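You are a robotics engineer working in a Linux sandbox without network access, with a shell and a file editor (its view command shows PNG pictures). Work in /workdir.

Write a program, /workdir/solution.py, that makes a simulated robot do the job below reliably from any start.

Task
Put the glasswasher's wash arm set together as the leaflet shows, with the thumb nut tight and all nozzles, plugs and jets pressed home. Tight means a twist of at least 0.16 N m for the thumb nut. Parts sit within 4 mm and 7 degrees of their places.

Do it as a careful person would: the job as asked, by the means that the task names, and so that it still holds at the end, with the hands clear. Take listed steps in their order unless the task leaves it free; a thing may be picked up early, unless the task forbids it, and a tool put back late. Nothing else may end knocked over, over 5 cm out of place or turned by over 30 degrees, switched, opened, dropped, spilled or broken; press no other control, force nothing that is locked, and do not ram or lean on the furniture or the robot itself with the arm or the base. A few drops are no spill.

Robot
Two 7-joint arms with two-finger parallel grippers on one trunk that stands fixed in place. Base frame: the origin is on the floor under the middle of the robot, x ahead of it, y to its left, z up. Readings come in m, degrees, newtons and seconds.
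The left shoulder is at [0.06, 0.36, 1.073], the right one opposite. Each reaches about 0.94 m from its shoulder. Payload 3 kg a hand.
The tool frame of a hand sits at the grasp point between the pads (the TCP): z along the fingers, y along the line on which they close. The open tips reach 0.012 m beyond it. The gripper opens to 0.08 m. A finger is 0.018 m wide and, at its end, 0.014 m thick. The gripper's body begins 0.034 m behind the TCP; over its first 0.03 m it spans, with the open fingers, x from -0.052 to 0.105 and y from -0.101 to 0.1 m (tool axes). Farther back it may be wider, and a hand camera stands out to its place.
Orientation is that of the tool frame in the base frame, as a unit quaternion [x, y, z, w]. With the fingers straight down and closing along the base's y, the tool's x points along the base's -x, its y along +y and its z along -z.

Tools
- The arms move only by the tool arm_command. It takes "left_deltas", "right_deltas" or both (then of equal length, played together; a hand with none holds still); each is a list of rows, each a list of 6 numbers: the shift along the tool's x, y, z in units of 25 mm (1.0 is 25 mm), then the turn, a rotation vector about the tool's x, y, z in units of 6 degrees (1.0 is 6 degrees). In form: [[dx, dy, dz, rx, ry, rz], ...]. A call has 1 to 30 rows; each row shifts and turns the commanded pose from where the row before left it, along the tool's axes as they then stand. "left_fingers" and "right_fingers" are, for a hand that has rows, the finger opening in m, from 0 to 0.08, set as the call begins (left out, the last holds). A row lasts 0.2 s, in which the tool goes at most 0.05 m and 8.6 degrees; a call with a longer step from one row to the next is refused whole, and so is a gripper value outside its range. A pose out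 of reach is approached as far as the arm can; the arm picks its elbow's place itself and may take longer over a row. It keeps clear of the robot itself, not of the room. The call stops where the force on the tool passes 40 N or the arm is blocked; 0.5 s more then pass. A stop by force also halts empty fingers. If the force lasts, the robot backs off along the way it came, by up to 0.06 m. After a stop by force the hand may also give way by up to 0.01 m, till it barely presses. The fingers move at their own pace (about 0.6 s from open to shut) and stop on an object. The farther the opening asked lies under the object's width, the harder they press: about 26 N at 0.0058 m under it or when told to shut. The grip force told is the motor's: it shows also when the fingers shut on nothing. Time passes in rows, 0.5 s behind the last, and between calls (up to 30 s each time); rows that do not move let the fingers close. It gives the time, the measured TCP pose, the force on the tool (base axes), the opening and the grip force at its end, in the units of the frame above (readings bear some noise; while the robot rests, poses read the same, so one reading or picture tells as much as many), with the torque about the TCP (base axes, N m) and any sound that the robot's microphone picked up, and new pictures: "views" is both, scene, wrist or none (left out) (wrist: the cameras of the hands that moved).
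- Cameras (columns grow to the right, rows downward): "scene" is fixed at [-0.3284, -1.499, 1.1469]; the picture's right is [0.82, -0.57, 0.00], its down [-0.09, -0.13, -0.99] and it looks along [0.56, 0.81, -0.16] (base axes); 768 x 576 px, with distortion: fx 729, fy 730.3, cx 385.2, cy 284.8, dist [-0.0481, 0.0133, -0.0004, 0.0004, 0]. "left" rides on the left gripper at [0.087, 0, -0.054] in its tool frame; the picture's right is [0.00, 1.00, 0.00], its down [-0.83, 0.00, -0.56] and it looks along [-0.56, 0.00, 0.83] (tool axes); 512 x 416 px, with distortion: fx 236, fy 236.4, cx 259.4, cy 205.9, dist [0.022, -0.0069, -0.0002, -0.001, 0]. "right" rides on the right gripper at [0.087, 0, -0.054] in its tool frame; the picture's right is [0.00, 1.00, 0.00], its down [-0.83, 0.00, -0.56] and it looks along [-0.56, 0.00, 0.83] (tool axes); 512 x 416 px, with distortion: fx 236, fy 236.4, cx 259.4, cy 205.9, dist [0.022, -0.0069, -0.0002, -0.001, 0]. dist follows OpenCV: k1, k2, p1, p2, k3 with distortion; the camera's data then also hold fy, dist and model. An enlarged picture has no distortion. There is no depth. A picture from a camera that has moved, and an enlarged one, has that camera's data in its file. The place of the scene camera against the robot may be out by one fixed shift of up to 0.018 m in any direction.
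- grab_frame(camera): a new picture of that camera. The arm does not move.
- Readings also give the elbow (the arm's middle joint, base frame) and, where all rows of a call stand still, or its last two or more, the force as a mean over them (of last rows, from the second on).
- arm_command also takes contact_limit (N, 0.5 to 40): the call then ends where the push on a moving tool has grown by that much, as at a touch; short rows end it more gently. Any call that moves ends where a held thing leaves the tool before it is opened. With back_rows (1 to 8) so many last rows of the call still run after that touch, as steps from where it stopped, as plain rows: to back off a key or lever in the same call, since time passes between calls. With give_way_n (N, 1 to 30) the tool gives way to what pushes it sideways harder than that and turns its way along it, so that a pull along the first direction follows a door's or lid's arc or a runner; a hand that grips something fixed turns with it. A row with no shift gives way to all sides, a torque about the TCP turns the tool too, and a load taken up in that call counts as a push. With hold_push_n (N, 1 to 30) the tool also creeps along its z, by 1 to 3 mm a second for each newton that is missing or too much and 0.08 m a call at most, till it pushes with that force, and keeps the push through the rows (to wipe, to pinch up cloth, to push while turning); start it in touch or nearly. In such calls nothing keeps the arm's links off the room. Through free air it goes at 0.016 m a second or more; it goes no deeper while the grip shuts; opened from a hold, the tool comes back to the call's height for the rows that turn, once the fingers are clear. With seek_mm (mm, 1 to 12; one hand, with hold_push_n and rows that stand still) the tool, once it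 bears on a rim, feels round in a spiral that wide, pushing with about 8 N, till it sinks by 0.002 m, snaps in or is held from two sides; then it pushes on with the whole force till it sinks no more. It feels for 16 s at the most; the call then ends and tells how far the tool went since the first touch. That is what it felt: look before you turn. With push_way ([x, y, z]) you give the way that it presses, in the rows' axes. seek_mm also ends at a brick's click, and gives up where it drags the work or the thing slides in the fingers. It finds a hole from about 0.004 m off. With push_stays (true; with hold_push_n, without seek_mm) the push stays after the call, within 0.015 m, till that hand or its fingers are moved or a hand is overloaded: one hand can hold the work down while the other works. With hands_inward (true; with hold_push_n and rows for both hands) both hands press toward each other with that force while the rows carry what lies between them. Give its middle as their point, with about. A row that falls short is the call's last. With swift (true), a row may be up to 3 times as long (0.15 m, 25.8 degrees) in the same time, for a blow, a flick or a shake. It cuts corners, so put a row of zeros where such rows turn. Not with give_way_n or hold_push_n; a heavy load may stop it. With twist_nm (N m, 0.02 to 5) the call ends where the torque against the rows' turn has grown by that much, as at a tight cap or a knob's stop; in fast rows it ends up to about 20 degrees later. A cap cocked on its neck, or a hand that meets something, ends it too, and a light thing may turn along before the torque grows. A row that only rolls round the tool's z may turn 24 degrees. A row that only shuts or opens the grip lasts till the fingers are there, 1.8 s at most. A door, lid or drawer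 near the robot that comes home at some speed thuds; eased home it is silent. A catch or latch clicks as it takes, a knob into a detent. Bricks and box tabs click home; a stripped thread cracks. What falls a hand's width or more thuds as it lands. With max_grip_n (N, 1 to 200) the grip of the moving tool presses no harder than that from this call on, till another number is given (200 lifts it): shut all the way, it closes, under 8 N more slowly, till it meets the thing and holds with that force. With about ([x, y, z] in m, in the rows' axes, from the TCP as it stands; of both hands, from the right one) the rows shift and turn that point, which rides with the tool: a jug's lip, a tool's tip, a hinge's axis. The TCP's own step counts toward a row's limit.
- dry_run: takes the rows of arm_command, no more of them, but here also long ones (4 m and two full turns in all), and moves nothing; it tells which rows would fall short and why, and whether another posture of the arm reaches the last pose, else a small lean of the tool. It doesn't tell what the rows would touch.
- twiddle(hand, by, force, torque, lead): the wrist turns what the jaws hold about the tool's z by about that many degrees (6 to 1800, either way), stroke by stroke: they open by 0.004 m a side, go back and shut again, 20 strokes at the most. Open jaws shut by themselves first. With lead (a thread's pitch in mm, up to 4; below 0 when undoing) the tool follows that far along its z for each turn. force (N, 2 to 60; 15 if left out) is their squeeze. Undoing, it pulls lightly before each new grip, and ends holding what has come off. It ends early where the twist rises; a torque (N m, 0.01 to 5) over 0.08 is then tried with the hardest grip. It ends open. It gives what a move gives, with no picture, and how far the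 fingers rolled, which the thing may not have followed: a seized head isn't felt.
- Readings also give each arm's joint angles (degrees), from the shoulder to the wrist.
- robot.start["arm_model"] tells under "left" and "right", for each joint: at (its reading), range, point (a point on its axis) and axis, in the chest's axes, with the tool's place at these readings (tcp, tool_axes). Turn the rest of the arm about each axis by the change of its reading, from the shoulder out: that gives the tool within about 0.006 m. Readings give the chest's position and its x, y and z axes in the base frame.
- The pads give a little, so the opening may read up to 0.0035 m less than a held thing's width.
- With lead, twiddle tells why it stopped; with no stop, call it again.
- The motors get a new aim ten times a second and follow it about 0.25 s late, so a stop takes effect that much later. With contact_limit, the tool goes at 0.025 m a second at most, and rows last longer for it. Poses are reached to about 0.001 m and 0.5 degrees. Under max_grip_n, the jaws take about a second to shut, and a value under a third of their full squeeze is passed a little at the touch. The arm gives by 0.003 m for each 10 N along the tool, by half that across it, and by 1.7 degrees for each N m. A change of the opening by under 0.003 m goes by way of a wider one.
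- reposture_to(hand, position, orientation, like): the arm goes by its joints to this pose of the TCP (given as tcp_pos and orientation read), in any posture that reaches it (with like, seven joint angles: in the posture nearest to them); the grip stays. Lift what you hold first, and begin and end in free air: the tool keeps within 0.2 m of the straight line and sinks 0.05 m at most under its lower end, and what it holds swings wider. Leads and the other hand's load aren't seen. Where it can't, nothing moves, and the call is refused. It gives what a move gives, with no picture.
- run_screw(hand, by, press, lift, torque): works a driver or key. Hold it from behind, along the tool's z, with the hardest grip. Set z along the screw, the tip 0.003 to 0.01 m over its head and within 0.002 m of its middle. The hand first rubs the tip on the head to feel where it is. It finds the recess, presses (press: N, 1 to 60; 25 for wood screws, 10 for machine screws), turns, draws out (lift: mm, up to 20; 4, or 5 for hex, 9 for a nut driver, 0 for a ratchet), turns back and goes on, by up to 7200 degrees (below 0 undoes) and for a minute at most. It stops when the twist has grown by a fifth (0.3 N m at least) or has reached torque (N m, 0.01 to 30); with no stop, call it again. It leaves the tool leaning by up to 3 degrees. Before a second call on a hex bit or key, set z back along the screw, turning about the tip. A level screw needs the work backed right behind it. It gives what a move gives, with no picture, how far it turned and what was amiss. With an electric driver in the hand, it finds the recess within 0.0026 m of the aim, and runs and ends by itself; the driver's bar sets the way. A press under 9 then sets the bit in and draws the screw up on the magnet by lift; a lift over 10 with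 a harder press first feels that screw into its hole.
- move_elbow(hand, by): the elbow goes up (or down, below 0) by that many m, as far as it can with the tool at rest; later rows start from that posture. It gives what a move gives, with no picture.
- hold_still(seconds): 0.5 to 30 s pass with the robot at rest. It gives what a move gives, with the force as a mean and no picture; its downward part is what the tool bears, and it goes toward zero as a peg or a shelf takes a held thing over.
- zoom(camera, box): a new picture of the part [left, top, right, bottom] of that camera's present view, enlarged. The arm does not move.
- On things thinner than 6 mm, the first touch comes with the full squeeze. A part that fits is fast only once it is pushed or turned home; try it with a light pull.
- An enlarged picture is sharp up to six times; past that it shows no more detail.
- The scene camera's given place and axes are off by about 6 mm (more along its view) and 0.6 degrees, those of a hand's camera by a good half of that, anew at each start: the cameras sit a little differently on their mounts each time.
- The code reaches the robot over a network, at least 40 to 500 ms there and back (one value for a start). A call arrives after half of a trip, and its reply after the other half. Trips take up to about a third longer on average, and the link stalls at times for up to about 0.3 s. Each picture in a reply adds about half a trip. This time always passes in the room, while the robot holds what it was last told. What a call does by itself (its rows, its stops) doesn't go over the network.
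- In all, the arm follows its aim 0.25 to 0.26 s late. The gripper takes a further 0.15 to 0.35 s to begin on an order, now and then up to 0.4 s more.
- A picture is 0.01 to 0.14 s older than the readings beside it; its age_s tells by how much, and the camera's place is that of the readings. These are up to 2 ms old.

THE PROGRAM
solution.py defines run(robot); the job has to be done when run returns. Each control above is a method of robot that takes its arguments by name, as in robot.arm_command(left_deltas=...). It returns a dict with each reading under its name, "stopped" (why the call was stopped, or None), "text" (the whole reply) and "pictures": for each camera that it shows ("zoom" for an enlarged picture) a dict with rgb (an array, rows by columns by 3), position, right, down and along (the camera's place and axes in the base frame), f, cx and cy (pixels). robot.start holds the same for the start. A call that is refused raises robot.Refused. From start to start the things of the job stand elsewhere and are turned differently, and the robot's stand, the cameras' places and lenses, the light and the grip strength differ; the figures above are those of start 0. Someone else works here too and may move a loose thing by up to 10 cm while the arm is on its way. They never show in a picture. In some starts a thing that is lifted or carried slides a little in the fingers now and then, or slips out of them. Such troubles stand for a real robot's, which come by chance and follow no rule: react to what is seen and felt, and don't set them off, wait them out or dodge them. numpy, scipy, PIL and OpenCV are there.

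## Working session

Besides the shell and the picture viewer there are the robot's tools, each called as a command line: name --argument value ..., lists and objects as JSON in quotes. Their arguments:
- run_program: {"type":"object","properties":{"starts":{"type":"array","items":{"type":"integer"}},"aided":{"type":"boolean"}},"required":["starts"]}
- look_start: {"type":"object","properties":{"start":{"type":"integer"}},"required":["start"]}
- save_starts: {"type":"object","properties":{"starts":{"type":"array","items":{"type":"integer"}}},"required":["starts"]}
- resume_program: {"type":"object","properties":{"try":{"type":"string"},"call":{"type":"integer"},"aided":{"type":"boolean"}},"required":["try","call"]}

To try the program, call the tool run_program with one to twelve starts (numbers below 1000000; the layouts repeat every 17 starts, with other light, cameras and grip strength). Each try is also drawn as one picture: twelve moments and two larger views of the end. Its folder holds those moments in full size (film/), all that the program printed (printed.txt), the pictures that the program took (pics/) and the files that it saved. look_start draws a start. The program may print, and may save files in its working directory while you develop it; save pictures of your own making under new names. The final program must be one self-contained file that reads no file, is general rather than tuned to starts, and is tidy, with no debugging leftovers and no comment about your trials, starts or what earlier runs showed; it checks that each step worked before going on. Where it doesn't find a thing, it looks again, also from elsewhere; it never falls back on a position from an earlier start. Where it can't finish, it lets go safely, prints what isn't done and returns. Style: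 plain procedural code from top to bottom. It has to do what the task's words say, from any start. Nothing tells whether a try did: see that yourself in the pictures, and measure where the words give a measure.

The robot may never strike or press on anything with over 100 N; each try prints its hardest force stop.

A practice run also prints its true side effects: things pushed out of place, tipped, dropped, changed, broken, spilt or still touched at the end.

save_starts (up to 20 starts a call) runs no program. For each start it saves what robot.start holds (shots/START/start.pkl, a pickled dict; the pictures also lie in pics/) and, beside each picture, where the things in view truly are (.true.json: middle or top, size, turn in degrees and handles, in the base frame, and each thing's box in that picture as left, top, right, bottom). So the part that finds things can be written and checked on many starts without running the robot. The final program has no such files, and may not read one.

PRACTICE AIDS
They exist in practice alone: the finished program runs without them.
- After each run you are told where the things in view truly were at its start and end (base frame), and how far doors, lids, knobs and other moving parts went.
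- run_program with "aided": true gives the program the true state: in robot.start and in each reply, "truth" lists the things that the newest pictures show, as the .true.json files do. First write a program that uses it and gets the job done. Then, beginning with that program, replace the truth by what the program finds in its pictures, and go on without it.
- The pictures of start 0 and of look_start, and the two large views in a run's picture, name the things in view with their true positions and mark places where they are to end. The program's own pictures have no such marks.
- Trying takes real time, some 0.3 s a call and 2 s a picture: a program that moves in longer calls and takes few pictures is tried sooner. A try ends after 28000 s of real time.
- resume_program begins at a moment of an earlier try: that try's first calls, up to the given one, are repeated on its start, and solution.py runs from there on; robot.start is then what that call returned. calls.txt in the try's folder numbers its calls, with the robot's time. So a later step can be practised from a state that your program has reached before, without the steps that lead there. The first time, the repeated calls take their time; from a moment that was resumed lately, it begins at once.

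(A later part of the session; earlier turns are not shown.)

View /workdir/runs/018_start62/film.png

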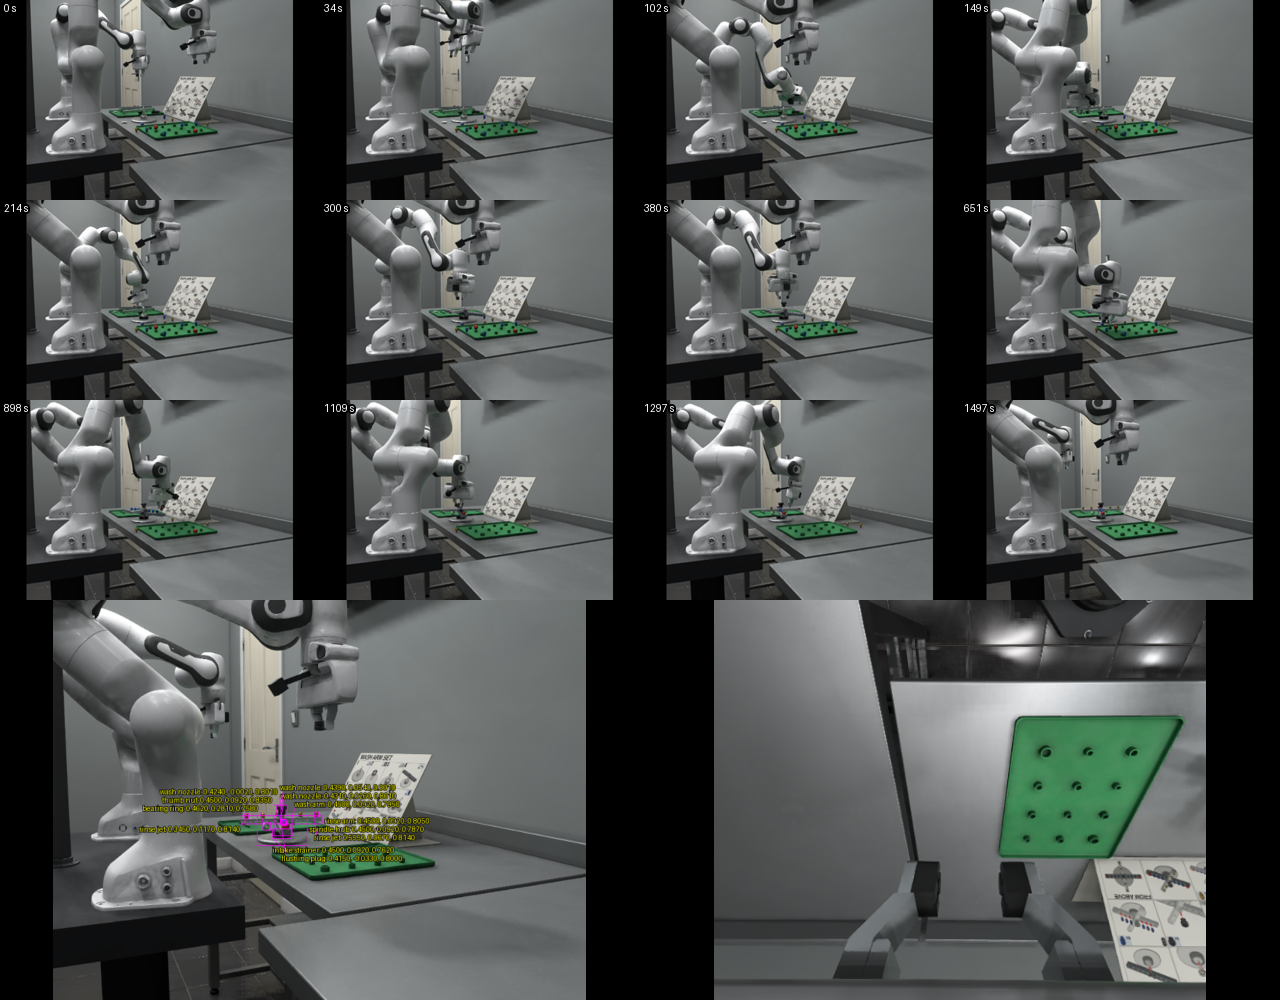

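```bash
cd /workdir && sed -n 212,246p runs/018_start62/log.txt | cut -c1-260; grep -n "40 N\|passed\|blocked" runs/018_start62/log.txt | cut -c1-500
```

```text
  < height_over_seat -0.0007 0.3s
> add_part ring 2
 < best_spin ((0.3731, left, P[380.6, 443.8, 759.5]z[-0.201, 0.054, -0.978]y165.0), 0) 0.2s
 > take left <ring [380.0, 444.0, 744.1]> P[380.6, 443.8, 759.5]z[-0.201, 0.054, -0.978]y165.0
  #144 t=305.3  n=18 fingers=0.0387 | l p[378.4, 444.5, 814.3] F[-0.3, -0.3, 0.1] T[0.02, -0.02, -0.02] w38.8 g0.1 q[0, 4, -14, 161, -11, 26, -18] 
  > examine <ring [380.0, 444.0, 744.1]> (v39)
   fit examine_turned ring v[39] s=0.95 d[1.4, 0.1, 0.0] r[-0.0, -0.0, -0.0] 
   fit examine_turned ring v[39] s=0.95 d[0.1, -0.0, 0.0] r[-0.3, -0.6, 0.0] 
  < examine True 0.2s
  #146 t=307.7  n=2 | l p[381.2, 444.1, 789.8] F[-0.4, 0.7, 0.2] T[0.01, 0.01, 0.03] w38.8 g0.0 q[0, 10, -13, 160, -9, 21, -19] 
  #147 t=309.0  n=2 | l p[381.4, 444.0, 783.3] F[-0.5, 0.2, -0.4] T[0.0, -0.04, -0.01] w38.8 g0.1 q[0, 11, -13, 160, -9, 20, -19] 
  #148 t=311.1  n=5 contact_limit=5 | l p[381.3, 443.7, 759.6] F[0.0, 0.3, -0.4] T[0.03, 0.0, -0.01] w38.8 g0.0 q[-1, 16, -12, 159, -8, 16, -20] 
  #149 t=312.8  n=1 fingers=0.0 | l p[381.3, 443.7, 759.6] F[0.1, -0.8, 0.1] T[0.01, 0.02, -0.03] w28.7 g21.0 q[-1, 16, -12, 159, -8, 16, -20] 
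  fit take ring v[40] s=0.92 d[1.0, -0.2, 0.2] r[0.1, -1.0, 0.0] 
  #151 t=315.3  n=4 | l p[380.9, 444.5, 794.0] F[0.1, -0.3, 0.0] T[-0.03, 0.02, 0.02] w28.7 g21.0 q[0, 8, -13, 160, -10, 22, -19] 
 < best_spin ((0.0902, <hub [457.8, 64.9, 740.1]>, P[457.8, 64.9, 812.1]z[0.0, 0.0, 1.0]y-120.0), 0) 0.1s
 > slide_on left <hub [457.8, 64.9, 740.1]> P[457.8, 64.9, 812.1]z[0.0, 0.0, 1.0]y-120.0
  #152 t=320.1  n=17 | l p[456.3, 67.3, 869.7] F[-0.9, 0.0, 0.4] T[0.01, -0.02, 0.02] w28.7 g21.0 q[24, 12, 13, 138, -29, 33, -72] 
  fit sees_hub hub v[41] s=0.62 d[0.1, 0.1, 0.0] r[0.0, -0.0, -0.0] 
  fit look_with_load ring v[42] s=0.92 d[0.0, 0.0, -0.1] r[0.1, -0.1, -0.0] 
  fit sight_spindle spindle v[42] s=0.51 d[0.3, -0.5, 0.0] r[0.0, -0.0, -0.0] 
  #155 t=323.0  n=2 | l p[457.5, 66.8, 865.8] F[0.4, -0.3, 0.3] T[0.02, 0.02, 0.03] w28.7 g21.1 q[25, 12, 13, 138, -30, 32, -72] 
  #156 t=324.4  n=2 | l p[458.5, 64.9, 862.2] F[-0.1, 0.3, 0.4] T[0.0, 0.04, 0.0] w28.7 g21.1 q[25, 13, 13, 138, -30, 32, -72] 
  #157 t=325.7  n=2 | l p[459.7, 64.5, 856.3] F[0.0, 0.1, 0.3] T[0.01, 0.0, -0.01] w28.7 g21.4 q[28, 14, 10, 138, -29, 31, -72] 
  fit look_with_load ring v[43] s=0.93 d[0.0, -0.0, -0.0] r[0.0, -0.0, -0.0] 
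  fit sight_spindle spindle v[43] s=0.56 d[-1.1, 0.7, 0.0] r[0.0, -0.0, 0.0] 
  #159 t=327.9  n=2 | l p[458.1, 65.4, 851.3] F[-0.6, 0.1, 0.4] T[0.0, 0.03, 0.02] w28.7 g20.6 q[28, 14, 9, 138, -30, 30, -71] 
  > work_past left P[457.1, 65.1, 812.1]z[0.0, 0.0, 1.0]y-120.0 0.8191
   #160 t=332.6  n=19 contact_limit=4 | l p[458.5, 64.9, 831.2] F[1.7, -1.4, 1.6] T[0.02, -0.06, 0.01] w28.7 g21.0 q[29, 17, 8, 137, -33, 28, -69] 
  < work_past P[457.1, 65.1, 812.1]z[0.0, 0.0, 1.0]y-120.0 0.0s
  #161 t=334.2  n=3 contact_limit=9 | l p[458.4, 65.1, 827.2] F[3.3, -1.5, 1.4] T[-0.02, -0.01, -0.01] w28.7 g21.0 q[29, 18, 8, 137, -34, 28, -68] 
  > let_go left 0.07
   #162 t=335.9  n=2 fingers=0.0377 | l p[457.5, 65.5, 826.2] F[0.3, 1.0, -1.2] T[0.0, -0.02, 0.0] w37.8 g0.1 q[29, 18, 8, 137, -34, 28, -68] 
   #163 t=340.0  n=16 contact_limit=6 | l p[458.3, 64.7, 896.3] F[-0.5, 0.5, 1.2] T[0.01, 0.02, 0.02] w37.8 g0.1 q[27, 8, 11, 138, -25, 36, -76] 
  > height_over_seat left ring P[457.8, 64.9, 812.1]z[0.0, 0.0, 1.0]y-120.0
850:   #459 t=1079.2  n=21 contact_limit=3 | r p[412.7, 37.3, 831.0] F[-0.3, 0.3, -0.8] T[-0.03, 0.05, 0.01] w11.5 g21.0 q[57, 21, -8, 133, 4, 24, 16] stopped in row 9 (right hand): the force on the tool passed its limit at 40 N (the readings are from after the stop); the commanded pose is now the measured one stops so far: 1, the hardest at 40 N stopped in row 9 (right hand): the force on the tool passed its limit at 40 N (the readings are from after the stop); the commanded pose is now the mea
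851:   #460 t=1081.9  n=9 hold_push_n=4 push_way=(0.0459, 0.0064, 0.9989) | r p[412.3, 36.9, 821.9] F[-0.4, -0.9, 2.4] T[-0.05, -0.04, -0.02] w11.5 g21.0 q[57, 22, -8, 133, 4, 23, 16]  stops so far: 1, the hardest at 40 N
859:  #462 t=1084.8  n=3 contact_limit=8 | r p[413.4, 37.4, 832.2] F[0.1, 0.6, 0.1] T[-0.02, 0.0, 0.0] w11.5 g21.4 q[57, 21, -8, 133, 3, 25, 16]  stops so far: 1, the hardest at 40 N
860:  #463 t=1086.5  n=4 | r p[414.4, 37.0, 844.9] F[0.3, -0.7, 0.2] T[0.02, 0.02, 0.03] w11.5 g21.3 q[54, 20, -6, 128, 6, 36, 13]  stops so far: 1, the hardest at 40 N
863:  #465 t=1088.8  n=2 | r p[411.2, 33.4, 840.2] F[0.1, 0.7, 0.1] T[0.03, -0.02, -0.01] w11.5 g20.8 q[54, 20, -6, 129, 5, 35, 10]  stops so far: 1, the hardest at 40 N
864:  #466 t=1090.1  n=2 | r p[410.9, 34.6, 833.0] F[-1.0, -0.8, 0.2] T[0.0, -0.01, 0.02] w11.5 g20.6 q[54, 21, -6, 129, 5, 34, 11]  stops so far: 1, the hardest at 40 N
865:  #467 t=1091.5  n=2 | r p[410.9, 34.6, 830.2] F[-0.2, -0.4, -0.5] T[0.03, 0.01, -0.04] w11.5 g21.2 q[54, 22, -6, 129, 5, 33, 11]  stops so far: 1, the hardest at 40 N
871:   #469 t=1094.1  n=4 | r p[411.1, 32.7, 829.1] F[-0.2, -0.1, -0.4] T[0.02, 0.03, 0.02] w11.5 g21.3 q[56, 20, -7, 135, 3, 20, 13]  stops so far: 1, the hardest at 40 N
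872:   #470 t=1099.0  n=20 contact_limit=3 | r p[411.3, 31.4, 820.7] F[-0.4, 0.0, -0.4] T[0.01, 0.0, 0.0] w11.5 g20.6 q[53, 22, -5, 131, 5, 29, 10]  stops so far: 1, the hardest at 40 N
873:   #471 t=1101.6  n=8 contact_limit=3 | r p[410.7, 31.8, 809.3] F[0.1, -0.3, 0.4] T[-0.01, -0.05, 0.01] w11.5 g21.5 q[53, 24, -5, 131, 5, 26, 10]  stops so far: 1, the hardest at 40 N
874:   #472 t=1104.3  n=9 hold_push_n=4 push_way=(-0.0184, -0.0015, 0.9998) | r p[410.4, 31.6, 806.8] F[-1.5, -3.5, 4.4] T[-0.03, -0.04, -0.03] w11.5 g20.5 q[53, 24, -5, 131, 5, 26, 10]  stops so far: 1, the hardest at 40 N
881:  #474 t=1107.0  n=3 contact_limit=8 | r p[410.5, 31.8, 817.7] F[-0.5, -0.3, -0.2] T[0.01, -0.01, 0.0] w11.5 g20.9 q[53, 22, -5, 131, 5, 27, 10]  stops so far: 1, the hardest at 40 N
882:  #475 t=1109.2  n=7 | r p[411.2, 33.2, 845.0] F[0.6, -0.2, -0.1] T[0.0, -0.01, 0.0] w11.5 g21.3 q[53, 20, -5, 130, 4, 34, 10]  stops so far: 1, the hardest at 40 N
885:  #477 t=1111.6  n=2 | r p[414.3, 33.8, 840.2] F[-0.8, 0.8, 0.3] T[0.01, -0.02, 0.0] w11.5 g21.5 q[53, 20, -5, 130, 4, 32, 9]  stops so far: 1, the hardest at 40 N
886:  #478 t=1112.9  n=2 | r p[415.4, 33.2, 832.4] F[1.1, -0.5, 0.5] T[-0.02, 0.01, -0.01] w11.5 g20.6 q[53, 21, -5, 130, 4, 31, 10]  stops so far: 1, the hardest at 40 N
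887:  #479 t=1114.2  n=2 | r p[414.2, 33.5, 828.7] F[0.4, -0.2, 0.5] T[-0.04, 0.0, 0.02] w11.5 g21.1 q[53, 22, -5, 130, 4, 31, 10]  stops so far: 1, the hardest at 40 N
894:   #481 t=1117.1  n=4 | r p[417.4, 32.6, 827.4] F[-0.9, 0.3, -0.9] T[-0.03, 0.01, 0.02] w11.5 g21.0 q[54, 21, -5, 135, 3, 19, 11]  stops so far: 1, the hardest at 40 N
895:   #482 t=1120.3  n=21 contact_limit=3 | r p[417.6, 31.8, 823.4] F[0.1, -0.1, 0.4] T[0.0, 0.02, 0.0] w11.5 g20.6 q[54, 21, -5, 135, 3, 18, 10] stopped in row 11 (right hand): the force on the tool changed by as much as was asked; the commanded pose now lies on the row's line, as far along as the tool got stops so far: 1, the hardest at 40 N stopped in row 11 (right hand): the force on the tool changed by as much as was asked; the commanded pose now lies on the row's line, as far along as the
896:   #483 t=1123.0  n=9 hold_push_n=4 push_way=(0.1004, -0.0057, 0.9949) | r p[417.8, 31.7, 821.6] F[-1.2, -1.7, 4.7] T[-0.05, -0.04, -0.03] w11.5 g20.4 q[54, 22, -5, 135, 3, 18, 11]  stops so far: 1, the hardest at 40 N
903:  #485 t=1125.7  n=3 contact_limit=8 | r p[417.8, 31.9, 832.6] F[0.6, -0.4, 0.5] T[0.03, 0.0, -0.01] w11.5 g21.1 q[54, 20, -5, 135, 3, 19, 11]  stops so far: 1, the hardest at 40 N
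904:  #486 t=1127.4  n=4 | r p[417.4, 32.4, 843.8] F[0.2, -0.6, -0.7] T[0.01, 0.03, 0.01] w11.5 g21.4 q[52, 20, -4, 129, 4, 34, 9]  stops so far: 1, the hardest at 40 N
907:  #488 t=1129.8  n=2 | r p[415.7, 29.4, 842.0] F[0.2, -0.3, -0.2] T[-0.01, 0.01, -0.01] w11.5 g21.3 q[51, 20, -3, 129, 4, 35, 4]  stops so far: 1, the hardest at 40 N
908:  #489 t=1131.1  n=2 | r p[415.8, 29.4, 834.6] F[-0.1, 0.2, 0.4] T[-0.03, -0.01, -0.02] w11.5 g20.3 q[51, 21, -4, 129, 3, 35, 5]  stops so far: 1, the hardest at 40 N
909:  #490 t=1132.4  n=2 | r p[417.0, 29.2, 830.1] F[-0.1, -0.3, -0.4] T[0.0, 0.0, 0.02] w11.5 g21.1 q[51, 22, -4, 128, 3, 34, 4]  stops so far: 1, the hardest at 40 N
915:   #492 t=1135.2  n=5 | r p[415.0, 29.2, 830.0] F[0.2, -0.8, -0.4] T[0.0, -0.02, 0.0] w11.5 g21.2 q[52, 20, -4, 136, 2, 18, 6]  stops so far: 1, the hardest at 40 N
916:   #493 t=1140.1  n=20 contact_limit=3 | r p[414.8, 28.0, 822.3] F[-0.4, -1.9, 2.3] T[-0.02, -0.03, 0.0] w11.5 g21.0 q[52, 22, -4, 132, 2, 25, 6] stopped in row 20 (right hand): the force on the tool changed by as much as was asked; the commanded pose now lies on the row's line, as far along as the tool got stops so far: 1, the hardest at 40 N stopped in row 20 (right hand): the force on the tool changed by as much as was asked; the commanded pose now lies on the row's line, as far along as 
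917:   #494 t=1142.8  n=9 hold_push_n=4 push_way=(0.0157, 0.0036, 0.9999) | r p[415.0, 27.9, 821.7] F[-0.6, -2.2, 4.9] T[-0.07, -0.06, -0.01] w11.5 g20.8 q[51, 22, -3, 132, 2, 26, 6]  stops so far: 1, the hardest at 40 N
924:  #496 t=1145.5  n=3 contact_limit=8 | r p[414.8, 28.2, 832.5] F[0.1, -0.3, -0.6] T[0.03, 0.01, 0.0] w11.5 g21.3 q[51, 20, -3, 132, 2, 27, 6]  stops so far: 1, the hardest at 40 N
925:  #497 t=1147.2  n=4 | r p[415.1, 28.2, 845.6] F[0.5, 0.1, 0.5] T[0.02, 0.03, 0.03] w11.5 g21.0 q[51, 19, -3, 130, 2, 34, 5]  stops so far: 1, the hardest at 40 N
928: #498 t=1150.3  n=6 contact_limit=12 | r p[415.9, 29.3, 895.7] F[0.0, 0.4, -0.2] T[-0.02, 0.02, -0.01] w11.5 g20.7 q[51, 13, -3, 130, 2, 40, 5]  stops so far: 1, the hardest at 40 N
931:  #499 t=1164.3  n=14 | r p[759.8, -292.1, 790.4] F[0.1, 0.0, 0.3] T[0.01, -0.01, 0.02] w11.5 g21.4 q[12, 50, -7, 86, 4, 47, -56]  stops so far: 1, the hardest at 40 N
932:  #500 t=1166.7  n=4 contact_limit=6 | r p[759.7, -292.4, 758.9] F[-0.1, 0.2, 0.0] T[0.0, 0.02, -0.01] w11.5 g21.3 q[12, 53, -7, 84, 4, 44, -56]  stops so far: 1, the hardest at 40 N
933:  #501 t=1169.2  n=12 contact_limit=2.5 | r p[759.5, -292.3, 755.0] F[0.2, 0.0, 0.2] T[-0.02, 0.01, 0.0] w11.5 g21.0 q[12, 54, -7, 84, 4, 44, -56] stopped in row 8 (right hand): the force on the tool changed by as much as was asked; the commanded pose now lies on the row's line, as far along as the tool got stops so far: 1, the hardest at 40 N stopped in row 8 (right hand): the force on the tool changed by as much as was asked; the commanded pose now lies on the row's line, as far along as t
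935:   #502 t=1171.7  n=2 fingers=0.0205 | r p[759.6, -292.4, 753.5] F[-0.5, 0.5, 1.2] T[0.02, 0.01, -0.01] w20.7 g0.1 q[12, 54, -7, 84, 4, 44, -56]  stops so far: 1, the hardest at 40 N
936:   #503 t=1175.2  n=13 contact_limit=6 | r p[758.3, -292.0, 813.5] F[0.3, -0.1, 0.5] T[0.01, 0.02, 0.02] w20.7 g0.0 q[12, 47, -7, 87, 4, 48, -56]  stops so far: 1, the hardest at 40 N
938: #504 t=1178.6  n=12 | r p[493.8, -306.1, 1150.5] F[-0.3, 0.0, 0.6] T[0.03, -0.01, -0.01] w20.7 g0.0 q[20, -16, -12, 122, -2, 83, 9]  stops so far: 1, the hardest at 40 N
939: #505 t=1181.2  n=8 | l p[495.8, 308.9, 1151.3] F[-1.0, 0.2, 0.6] T[0.04, 0.01, -0.03] w0.0 g16.7 q[-21, -17, 24, 122, 7, 84, 1]  stops so far: 1, the hardest at 40 N
940: #510 t=1186.9  n=8 | l p[477.6, 53.8, 1153.9] F[0.1, 0.3, 1.0] T[0.02, 0.0, 0.02] w0.0 g16.0 q[-9, -3, 42, 108, 8, 84, 32]  stops so far: 1, the hardest at 40 N
941: #515 t=1192.3  n=8 | l p[495.5, 309.6, 1151.4] F[-0.4, -0.6, 0.7] T[-0.03, -0.02, -0.04] w0.0 g16.7 q[-21, -17, 24, 122, 7, 84, 0]  stops so far: 1, the hardest at 40 N
942: #520 t=1197.9  n=8 | r p[472.1, -50.2, 1152.0] F[-0.1, 0.7, -0.3] T[-0.01, 0.01, 0.02] w20.7 g0.1 q[31, -3, 4, 109, 6, 82, 34]  stops so far: 1, the hardest at 40 N
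943: #525 t=1203.3  n=8 | r p[492.5, -303.5, 1153.4] F[0.8, 0.6, 0.6] T[-0.02, 0.01, -0.03] w20.7 g0.0 q[22, -16, -13, 122, -2, 84, 10]  stops so far: 1, the hardest at 40 N
974:  #526 t=1213.8  n=8 | r p[331.1, -469.6, 1070.1] F[0.1, -0.5, 0.3] T[-0.01, 0.01, 0.0] w20.7 g0.0 q[5, -53, -24, 160, -20, 72, -3]  stops so far: 1, the hardest at 40 N
975:  #527 t=1218.7  n=19 | l p[452.6, 95.4, 909.7] F[0.2, 0.8, -0.9] T[0.0, -0.01, 0.02] w0.0 g16.5 q[3, 4, 31, 142, -3, 36, -103]  stops so far: 1, the hardest at 40 N
976:  #529 t=1225.0  n=23 | l p[452.6, 95.0, 909.6] F[0.2, 0.2, 0.0] T[0.03, 0.01, 0.0] w0.0 g16.6 q[11, 3, 23, 142, -2, 35, 66]  stops so far: 1, the hardest at 40 N
980:  #531 t=1231.0  n=17 fingers=0.021 | l p[526.0, -98.4, 818.8] F[-0.2, 0.3, 0.0] T[0.0, -0.03, 0.0] w21.0 g0.0 q[14, 45, 34, 101, -34, 46, -25]  stops so far: 1, the hardest at 40 N
990:  #533 t=1233.7  n=2 | l p[524.8, -99.6, 793.2] F[0.7, 0.5, 0.3] T[0.0, 0.01, -0.03] w21.0 g0.1 q[15, 48, 32, 100, -35, 43, -24]  stops so far: 1, the hardest at 40 N
991:  #534 t=1235.0  n=2 | l p[522.5, -101.7, 787.6] F[0.6, 0.2, 0.4] T[-0.03, 0.01, 0.04] w21.0 g0.1 q[16, 48, 32, 100, -36, 43, -24]  stops so far: 1, the hardest at 40 N
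992:  #535 t=1237.1  n=5 contact_limit=5 | l p[520.9, -101.8, 763.1] F[-0.6, 0.2, -0.1] T[-0.02, -0.02, 0.01] w21.0 g0.0 q[17, 50, 30, 99, -37, 40, -23]  stops so far: 1, the hardest at 40 N
993:  #536 t=1238.6  n=1 fingers=0.0 | l p[521.0, -101.8, 763.3] F[-0.6, -0.1, 1.0] T[-0.04, -0.01, 0.0] w11.5 g20.9 q[17, 50, 30, 99, -37, 40, -23]  stops so far: 1, the hardest at 40 N
995:  #538 t=1241.1  n=4 | l p[521.1, -101.7, 797.9] F[-0.6, 0.1, 0.0] T[0.0, 0.0, 0.01] w11.5 g21.2 q[15, 46, 32, 101, -35, 43, -24]  stops so far: 1, the hardest at 40 N
998:  #539 t=1244.7  n=11 | l p[391.1, 106.5, 868.0] F[0.3, 0.2, 0.3] T[0.0, 0.01, 0.02] w11.5 g21.0 q[-4, 2, 40, 153, -3, 26, 12]  stops so far: 1, the hardest at 40 N
1001:  #541 t=1246.8  n=2 | l p[392.4, 107.5, 850.0] F[0.1, -0.2, -0.2] T[0.01, 0.01, 0.01] w11.5 g20.4 q[-4, 6, 39, 152, -9, 24, 15]  stops so far: 1, the hardest at 40 N
1002:  #542 t=1248.2  n=2 | l p[393.0, 106.1, 842.8] F[-0.5, 0.7, -1.1] T[0.02, -0.04, 0.02] w11.5 g20.7 q[-3, 8, 37, 152, -12, 22, 18]  stops so far: 1, the hardest at 40 N
1003:  #543 t=1249.5  n=2 | l p[393.7, 106.4, 838.7] F[-0.9, -0.3, -0.2] T[0.0, -0.02, -0.01] w11.5 g21.3 q[-2, 9, 37, 152, -14, 22, 19]  stops so far: 1, the hardest at 40 N
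1009:   #545 t=1252.3  n=5 | l p[391.9, 106.9, 837.5] F[-0.3, -0.2, -0.6] T[-0.01, 0.02, -0.02] w11.5 g20.9 q[5, 8, 26, 156, -35, 11, 37]  stops so far: 1, the hardest at 40 N
1010:   #546 t=1255.5  n=22 contact_limit=3 | l p[390.7, 106.4, 833.2] F[-0.8, 0.5, 2.0] T[0.02, -0.01, -0.01] w11.5 g20.8 q[6, 9, 25, 155, -38, 10, 39] stopped in row 11 (left hand): the force on the tool changed by as much as was asked; the commanded pose now lies on the row's line, as far along as the tool got stops so far: 1, the hardest at 40 N stopped in row 11 (left hand): the force on the tool changed by as much as was asked; the commanded pose now lies on the row's line, as far along as
< truncated lines 92-111 >
...way=(-0.2565, 0.005, 0.9665) | r p[509.7, 80.0, 830.1] F[-0.9, 0.2, 3.8] T[-0.04, -0.02, -0.01] w11.4 g20.9 q[47, 37, -6, 100, 19, 53, 40]  stops so far: 1, the hardest at 40 N
1070:    #573 t=1312.2  n=9 hold_push_n=12 push_way=(-0.2565, 0.005, 0.9665) | r p[509.8, 80.2, 823.3] F[-1.4, -1.0, 10.3] T[-0.01, 0.06, -0.01] w11.4 g21.3 q[47, 38, -6, 100, 19, 53, 40]  heard: snap stops so far: 1, the hardest at 40 N
1071:    #574 t=1314.9  n=9 hold_push_n=2 push_way=(-0.2531, 0.001, 0.9674) | r p[509.8, 79.7, 824.4] F[0.3, 0.7, 3.2] T[0.01, 0.0, 0.02] w11.4 g21.2 q[47, 38, -6, 100, 19, 53, 40]  stops so far: 1, the hardest at 40 N
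1075:   #575 t=1316.6  n=2 fingers=0.0174 | r p[509.9, 79.6, 823.3] F[0.8, -0.6, 0.6] T[0.02, -0.02, -0.04] w17.7 g0.2 q[47, 38, -6, 100, 20, 53, 40]  stops so far: 1, the hardest at 40 N
1076:   #576 t=1319.9  n=12 contact_limit=6 | r p[510.5, 80.6, 872.8] F[0.0, 0.4, -0.8] T[-0.04, -0.03, 0.0] w17.7 g0.2 q[47, 33, -6, 100, 18, 58, 42]  stops so far: 1, the hardest at 40 N
1080:  #577 t=1324.1  n=13 fingers=0.0211 | r p[715.9, -236.2, 816.1] F[1.3, 0.3, -0.6] T[0.02, 0.01, 0.02] w21.5 g0.0 q[15, 40, -4, 99, 4, 41, -52]  stops so far: 1, the hardest at 40 N
1090:  #579 t=1326.9  n=2 | r p[712.7, -237.4, 791.3] F[0.3, 0.0, 1.0] T[-0.03, -0.01, -0.01] w21.5 g0.1 q[14, 43, -4, 99, 4, 39, -52]  stops so far: 1, the hardest at 40 N
1091:  #580 t=1328.2  n=2 | r p[714.0, -237.1, 786.6] F[0.7, -0.3, 0.1] T[-0.01, 0.02, 0.02] w21.5 g0.0 q[14, 44, -4, 98, 4, 39, -52]  stops so far: 1, the hardest at 40 N
1092:  #581 t=1330.2  n=5 contact_limit=5 | r p[715.2, -236.7, 764.8] F[0.0, 0.1, 0.2] T[0.01, 0.01, -0.01] w21.5 g0.0 q[14, 46, -4, 98, 5, 36, -52]  stops so far: 1, the hardest at 40 N
1093:  #582 t=1331.7  n=1 fingers=0.0 | r p[715.2, -236.7, 764.9] F[0.7, 0.3, -0.2] T[-0.01, -0.07, 0.0] w11.3 g20.6 q[14, 46, -4, 98, 5, 36, -52]  stops so far: 1, the hardest at 40 N
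1095:  #584 t=1334.2  n=4 | r p[713.5, -235.2, 799.0] F[0.8, 0.7, -0.1] T[-0.01, 0.01, 0.01] w11.3 g21.4 q[14, 42, -4, 100, 4, 39, -52]  stops so far: 1, the hardest at 40 N
1098:  #585 t=1339.3  n=18 | r p[344.7, 113.9, 870.7] F[-0.3, 0.8, -0.9] T[0.01, -0.01, -0.02] w11.3 g21.6 q[35, 20, 24, 126, -14, 37, -99]  stops so far: 1, the hardest at 40 N
1101:  #587 t=1341.5  n=2 | r p[345.1, 116.6, 851.6] F[0.4, -0.3, -0.6] T[0.05, -0.01, 0.0] w11.3 g21.5 q[36, 23, 22, 125, -17, 35, -96]  stops so far: 1, the hardest at 40 N
1102:  #588 t=1342.8  n=2 | r p[344.6, 117.1, 844.2] F[0.0, 0.1, 0.0] T[0.02, 0.03, -0.02] w11.3 g20.9 q[36, 24, 22, 125, -17, 34, -96]  stops so far: 1, the hardest at 40 N
1103:  #589 t=1344.1  n=2 | r p[343.8, 116.8, 839.7] F[-0.8, -0.6, 0.9] T[-0.01, -0.01, 0.01] w11.3 g20.9 q[36, 25, 22, 125, -17, 33, -96]  stops so far: 1, the hardest at 40 N
1109:   #591 t=1346.8  n=4 | r p[343.0, 118.5, 839.7] F[-0.3, 0.3, -0.4] T[0.03, 0.02, -0.01] w11.3 g20.7 q[44, 24, 16, 126, -29, 32, -84]  stops so far: 1, the hardest at 40 N
1110:   #592 t=1352.1  n=22 contact_limit=3 | r p[342.9, 118.4, 831.5] F[-1.3, 0.0, 0.2] T[-0.01, 0.03, 0.0] w11.3 g20.7 q[38, 26, 21, 125, -21, 32, -92]  stops so far: 1, the hardest at 40 N
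1111:   #593 t=1353.6  n=8 contact_limit=3 | r p[343.1, 118.5, 831.0] F[-0.2, -0.3, 1.4] T[0.03, 0.0, 0.02] w11.3 g21.1 q[38, 26, 21, 125, -21, 32, -92] stopped in row 3 (right hand): the force on the tool changed by as much as was asked; the commanded pose now lies on the row's line, as far along as the tool got stops so far: 1, the hardest at 40 N stopped in row 3 (right hand): the force on the tool changed by as much as was asked; the commanded pose now lies on the row's line, as far along as
1112:   #594 t=1356.3  n=9 hold_push_n=4 push_way=(-0.0356, -0.0121, 0.9993) | r p[343.4, 117.7, 830.0] F[-0.8, 1.1, 3.4] T[0.02, 0.03, 0.01] w11.3 g20.9 q[38, 26, 20, 125, -21, 32, -92]  stops so far: 1, the hardest at 40 N
1119:  #596 t=1359.0  n=3 contact_limit=8 | r p[343.2, 116.8, 841.9] F[0.5, -0.1, 0.1] T[-0.02, 0.03, 0.01] w11.3 g20.9 q[37, 24, 21, 126, -20, 33, -93]  stops so far: 1, the hardest at 40 N
1120:  #597 t=1360.8  n=4 | r p[343.8, 116.8, 855.6] F[-0.1, 0.0, -0.4] T[0.0, 0.01, -0.01] w11.3 g20.7 q[35, 23, 24, 125, -16, 35, -96]  stops so far: 1, the hardest at 40 N
1123:  #599 t=1363.0  n=2 | r p[344.4, 116.3, 850.7] F[0.3, 0.8, -0.1] T[0.01, 0.03, 0.0] w11.3 g20.4 q[36, 23, 23, 125, -17, 35, -96]  stops so far: 1, the hardest at 40 N
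1124:  #600 t=1364.3  n=2 | r p[344.5, 116.4, 843.8] F[-0.1, 0.6, 0.2] T[0.02, 0.02, 0.01] w11.3 g21.3 q[36, 24, 23, 125, -18, 34, -95]  stops so far: 1, the hardest at 40 N
1125:  #601 t=1365.6  n=2 | r p[344.3, 116.0, 839.1] F[0.8, 0.1, 0.0] T[-0.01, -0.04, -0.02] w11.3 g20.8 q[36, 25, 22, 125, -18, 34, -95]  stops so far: 1, the hardest at 40 N
1131:   #603 t=1368.6  n=5 | r p[346.2, 116.2, 838.9] F[0.4, 0.2, -1.2] T[0.03, 0.03, 0.0] w11.3 g21.4 q[28, 27, 29, 123, -8, 37, -106]  stops so far: 1, the hardest at 40 N
1132:   #604 t=1374.7  n=26 contact_limit=3 | r p[343.1, 116.2, 830.7] F[0.5, 0.0, 1.0] T[0.02, -0.02, -0.01] w11.3 g21.1 q[38, 26, 21, 125, -21, 32, -93]  stops so far: 1, the hardest at 40 N
1133:   #605 t=1376.4  n=8 contact_limit=3 | r p[343.4, 116.7, 829.6] F[0.1, -0.1, 0.9] T[0.0, -0.01, -0.03] w11.3 g20.4 q[38, 26, 20, 125, -21, 32, -92] stopped in row 4 (right hand): the force on the tool changed by as much as was asked; the commanded pose now lies on the row's line, as far along as the tool got stops so far: 1, the hardest at 40 N stopped in row 4 (right hand): the force on the tool changed by as much as was asked; the commanded pose now lies on the row's line, as far along a
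1134:   #606 t=1379.1  n=9 hold_push_n=4 push_way=(-0.0398, -0.0136, 0.9991) | r p[343.1, 116.6, 828.9] F[0.6, 0.3, 4.9] T[-0.01, -0.04, -0.02] w11.3 g21.0 q[38, 26, 20, 125, -22, 32, -92]  stops so far: 1, the hardest at 40 N
1142:  #608 t=1381.8  n=3 contact_limit=8 | r p[342.8, 116.3, 839.3] F[0.2, -0.5, -0.7] T[-0.01, -0.03, 0.01] w11.3 g20.9 q[38, 24, 21, 126, -21, 33, -92]  stops so far: 1, the hardest at 40 N
1143:  #609 t=1383.8  n=5 | r p[345.1, 115.0, 855.3] F[0.6, 1.2, -0.7] T[0.02, 0.02, -0.01] w11.3 g21.3 q[34, 23, 24, 126, -16, 35, -97]  stops so far: 1, the hardest at 40 N
1146:  #611 t=1385.9  n=2 | r p[345.2, 124.5, 850.6] F[0.0, -0.1, 0.2] T[0.03, 0.01, -0.03] w11.3 g20.7 q[36, 24, 23, 124, -17, 35, -91]  stops so far: 1, the hardest at 40 N
1147:  #612 t=1387.2  n=2 | r p[345.9, 125.2, 843.6] F[0.1, -0.9, -0.4] T[0.0, 0.02, -0.01] w11.3 g21.3 q[37, 25, 22, 124, -17, 34, -91]  stops so far: 1, the hardest at 40 N
1148:  #613 t=1388.5  n=2 | r p[346.0, 125.2, 839.1] F[0.3, 0.2, -0.6] T[0.01, 0.03, 0.0] w11.3 g21.5 q[37, 26, 22, 124, -18, 34, -91]  stops so far: 1, the hardest at 40 N
1155:   #615 t=1391.3  n=4 | r p[345.3, 126.4, 838.4] F[0.2, -0.1, -0.8] T[-0.01, -0.01, 0.0] w11.3 g21.0 q[44, 25, 16, 124, -28, 34, -79]  stops so far: 1, the hardest at 40 N
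1156:   #616 t=1396.4  n=21 contact_limit=3 | r p[344.8, 125.2, 830.8] F[1.6, 0.8, 0.2] T[0.0, -0.08, -0.01] w11.3 g21.0 q[38, 27, 21, 124, -21, 33, -88]  stops so far: 1, the hardest at 40 N
1157:   #617 t=1398.3  n=8 contact_limit=3 | r p[345.2, 125.7, 826.8] F[0.2, -0.6, 0.8] T[0.0, -0.01, 0.0] w11.3 g21.1 q[39, 27, 20, 123, -22, 33, -87] stopped in row 5 (right hand): the force on the tool changed by as much as was asked; the commanded pose now lies on the row's line, as far along as the tool got stops so far: 1, the hardest at 40 N stopped in row 5 (right hand): the force on the tool changed by as much as was asked; the commanded pose now lies on the row's line, as far along as 
1158:   #618 t=1401.0  n=9 hold_push_n=4 push_way=(-0.0409, -0.0158, 0.999) | r p[345.6, 126.3, 825.3] F[0.9, 0.6, 4.0] T[0.03, -0.03, 0.01] w11.3 g20.8 q[39, 28, 20, 123, -22, 33, -86]  stops so far: 1, the hardest at 40 N
1165:    #620 t=1404.8  n=9 hold_push_n=12 push_way=(-0.0443, -0.0112, 0.999) | r p[345.2, 127.7, 816.3] F[0.7, 1.3, 10.4] T[0.03, -0.01, 0.0] w11.3 g20.8 q[40, 29, 19, 123, -23, 32, -86]  heard: snap stops so far: 1, the hardest at 40 N
1166:    #621 t=1407.5  n=9 hold_push_n=2 push_way=(-0.0459, -0.0089, 0.9989) | r p[344.6, 126.2, 818.8] F[0.3, 1.4, 2.6] T[0.05, -0.01, 0.02] w11.3 g20.6 q[39, 28, 20, 123, -22, 32, -86]  stops so far: 1, the hardest at 40 N
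1170:   #622 t=1409.5  n=2 fingers=0.0173 | r p[345.3, 125.5, 818.2] F[0.7, -0.9, 0.5] T[0.05, 0.01, -0.01] w17.4 g0.2 q[39, 28, 20, 123, -22, 32, -86]  stops so far: 1, the hardest at 40 N
1171:   #623 t=1412.9  n=12 contact_limit=6 | r p[344.3, 126.1, 867.8] F[-0.5, 0.9, -0.7] T[0.01, -0.04, 0.02] w17.4 g0.1 q[37, 22, 23, 124, -18, 37, -89]  stops so far: 1, the hardest at 40 N
1175:  #624 t=1418.2  n=20 fingers=0.0211 | r p[758.7, -293.2, 820.7] F[0.9, -1.3, 0.1] T[0.01, 0.0, -0.04] w21.4 g0.0 q[12, 49, -6, 81, -6, 57, -49]  stops so far: 1, the hardest at 40 N
1185:  #626 t=1421.0  n=2 | r p[758.6, -294.2, 795.3] F[0.4, 0.1, -1.3] T[-0.05, -0.01, 0.01] w21.4 g0.1 q[12, 52, -6, 80, -6, 55, -48]  stops so far: 1, the hardest at 40 N
1186:  #627 t=1422.3  n=2 | r p[759.1, -294.5, 790.3] F[-0.7, -0.4, -0.3] T[0.01, 0.05, -0.03] w21.4 g0.0 q[12, 52, -6, 80, -6, 55, -48]  stops so far: 1, the hardest at 40 N
1187:  #628 t=1424.4  n=6 contact_limit=5 | r p[760.2, -294.9, 766.3] F[1.2, -0.4, 0.5] T[0.02, 0.02, -0.03] w21.4 g0.0 q[12, 55, -6, 79, -6, 54, -48]  stops so far: 1, the hardest at 40 N
1188:  #629 t=1425.9  n=1 fingers=0.0 | r p[760.2, -294.9, 766.4] F[-0.7, -0.5, -0.3] T[-0.01, -0.01, 0.01] w11.5 g21.0 q[12, 55, -6, 79, -6, 54, -48]  stops so far: 1, the hardest at 40 N
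1190:  #631 t=1428.3  n=4 | r p[760.6, -294.8, 801.3] F[-0.1, -0.4, 0.5] T[-0.01, 0.02, 0.01] w11.5 g20.9 q[12, 51, -6, 80, -6, 56, -48]  stops so far: 1, the hardest at 40 N
1193:  #632 t=1434.3  n=21 | r p[551.5, 55.5, 873.9] F[0.1, 0.4, -0.1] T[0.02, 0.0, 0.02] w11.5 g20.5 q[29, 30, 13, 110, -28, 38, -98]  stops so far: 1, the hardest at 40 N
1196:  #634 t=1436.7  n=2 | r p[553.4, 60.1, 854.8] F[-0.8, 0.9, 0.1] T[-0.03, 0.01, -0.03] w11.5 g21.0 q[30, 32, 13, 108, -30, 37, -99]  stops so far: 1, the hardest at 40 N
1197:  #635 t=1438.0  n=2 | r p[552.6, 60.4, 846.9] F[0.6, 0.1, 0.1] T[0.0, -0.02, -0.02] w11.5 g20.8 q[30, 33, 12, 108, -30, 36, -99]  stops so far: 1, the hardest at 40 N
1198:  #636 t=1439.3  n=2 | r p[552.3, 60.5, 843.0] F[0.4, 0.5, -0.9] T[0.01, -0.01, 0.0] w11.5 g21.4 q[30, 34, 12, 108, -30, 36, -98]  stops so far: 1, the hardest at 40 N
1204:   #638 t=1442.2  n=5 | r p[554.8, 59.7, 842.0] F[0.8, 0.5, -0.7] T[0.0, -0.02, -0.02] w11.5 g21.8 q[23, 36, 18, 105, -20, 40, -108]  stops so far: 1, the hardest at 40 N
1205:   #639 t=1447.6  n=22 contact_limit=3 | r p[555.2, 60.2, 833.2] F[0.7, 0.0, 0.8] T[-0.01, -0.01, 0.0] w11.5 g20.8 q[29, 36, 13, 107, -28, 36, -100]  stops so far: 1, the hardest at 40 N
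1206:   #640 t=1449.2  n=8 contact_limit=3 | r p[555.0, 60.6, 832.4] F[-0.4, 0.9, 1.1] T[0.01, 0.0, -0.01] w11.5 g20.9 q[29, 36, 14, 107, -28, 36, -100] stopped in row 3 (right hand): the force on the tool changed by as much as was asked; the commanded pose now lies on the row's line, as far along as the tool got stops so far: 1, the hardest at 40 N stopped in row 3 (right hand): the force on the tool changed by as much as was asked; the commanded pose now lies on the row's line, as far along as
1207:   #641 t=1451.9  n=9 hold_push_n=4 push_way=(-0.1723, -0.0055, 0.985) | r p[554.3, 60.2, 831.3] F[0.6, 0.2, 3.6] T[0.01, -0.05, 0.0] w11.5 g21.4 q[29, 36, 13, 107, -28, 36, -100]  stops so far: 1, the hardest at 40 N
1215:  #643 t=1454.8  n=3 contact_limit=8 | r p[554.0, 61.1, 841.0] F[0.1, -0.3, -0.5] T[0.0, 0.0, 0.01] w11.5 g21.1 q[28, 34, 14, 107, -28, 37, -101]  stops so far: 1, the hardest at 40 N
1216:  #644 t=1456.5  n=4 | r p[552.7, 61.5, 855.7] F[0.5, 0.1, 0.5] T[-0.05, 0.01, -0.02] w11.5 g20.8 q[28, 33, 15, 108, -27, 37, -101]  stops so far: 1, the hardest at 40 N
1219:  #646 t=1458.8  n=2 | r p[552.7, 68.1, 852.3] F[-0.3, 1.3, -0.5] T[-0.01, 0.02, -0.03] w11.5 g20.9 q[28, 34, 15, 108, -29, 37, -104]  stops so far: 1, the hardest at 40 N
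1220:  #647 t=1460.2  n=2 | r p[552.8, 67.9, 843.9] F[-0.2, -0.6, -0.1] T[-0.01, -0.04, 0.03] w11.5 g20.9 q[28, 35, 15, 107, -29, 36, -103]  stops so far: 1, the hardest at 40 N
1221:  #648 t=1461.5  n=2 | r p[552.8, 67.9, 841.0] F[-0.3, -0.2, -1.0] T[0.0, 0.01, -0.01] w11.5 g21.0 q[28, 35, 14, 107, -29, 36, -103]  stops so far: 1, the hardest at 40 N
1228:   #650 t=1464.4  n=4 | r p[551.5, 68.8, 839.7] F[0.0, -0.5, -1.0] T[0.02, -0.01, 0.02] w11.5 g21.4 q[35, 34, 8, 110, -40, 32, -92]  stops so far: 1, the hardest at 40 N
1229:   #651 t=1470.5  n=26 contact_limit=3 | r p[553.6, 67.9, 832.3] F[-1.7, 0.9, 0.8] T[-0.03, 0.04, 0.0] w11.5 g20.9 q[26, 36, 16, 106, -28, 36, -105]  stops so far: 1, the hardest at 40 N
1230:   #652 t=1472.5  n=8 contact_limit=3 | r p[555.3, 67.6, 829.2] F[1.2, -0.5, 0.6] T[0.0, -0.05, 0.04] w11.5 g21.0 q[26, 37, 16, 106, -28, 37, -105] stopped in row 5 (right hand): the force on the tool changed by as much as was asked; the commanded pose now lies on the row's line, as far along as the tool got stops so far: 1, the hardest at 40 N stopped in row 5 (right hand): the force on the tool changed by as much as was asked; the commanded pose now lies on the row's line, as far along as
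1231:   #653 t=1475.2  n=9 hold_push_n=4 push_way=(-0.1387, 0.0006, 0.9903) | r p[555.1, 68.0, 828.3] F[1.7, -0.5, 3.6] T[0.0, -0.02, 0.0] w11.5 g20.9 q[26, 37, 16, 106, -28, 36, -105]  stops so far: 1, the hardest at 40 N
1239:    #655 t=1479.0  n=9 hold_push_n=12 push_way=(-0.1384, 0.0026, 0.9904) | r p[555.1, 69.3, 821.0] F[1.2, -2.3, 11.8] T[0.01, 0.03, 0.02] w11.5 g20.9 q[27, 38, 16, 106, -28, 36, -105]  heard: snap stops so far: 1, the hardest at 40 N
1240:    #656 t=1481.7  n=9 hold_push_n=2 push_way=(-0.1421, 0.005, 0.9898) | r p[554.8, 67.8, 823.3] F[1.2, -0.9, 0.8] T[0.01, -0.05, -0.02] w11.5 g20.8 q[26, 38, 16, 106, -28, 36, -105]  stops so far: 1, the hardest at 40 N
1244:   #657 t=1483.4  n=2 fingers=0.0175 | r p[554.3, 67.6, 822.7] F[-0.6, 0.4, 0.2] T[0.01, -0.03, 0.04] w21.8 g12.7 q[26, 38, 16, 106, -28, 36, -105]  stops so far: 1, the hardest at 40 N
1245:   #658 t=1485.1  n=2 fingers=0.0278 | r p[554.3, 67.6, 822.7] F[0.5, -0.9, 0.6] T[0.0, -0.01, 0.04] w27.8 g0.1 q[26, 38, 16, 106, -28, 36, -105]  stops so far: 1, the hardest at 40 N
1246:   #659 t=1488.5  n=12 contact_limit=6 | r p[554.2, 67.4, 872.9] F[0.3, -0.2, 0.3] T[-0.03, 0.03, 0.0] w27.8 g0.0 q[25, 32, 18, 106, -25, 41, -107]  stops so far: 1, the hardest at 40 N
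1248: #660 t=1491.6  n=6 contact_limit=12 | r p[554.9, 66.8, 922.6] F[0.5, 0.6, -0.1] T[-0.03, -0.02, 0.02] w27.8 g0.0 q[23, 28, 21, 106, -23, 45, -110]  stops so far: 1, the hardest at 40 N
1249:#661 t=1497.0  n=22 | r p[330.7, -469.5, 1071.0] F[0.0, 0.9, 0.3] T[-0.01, 0.03, -0.04] w27.8 g0.1 q[-20, -49, -2, 160, -2, 68, -20]  stops so far: 1, the hardest at 40 N
```

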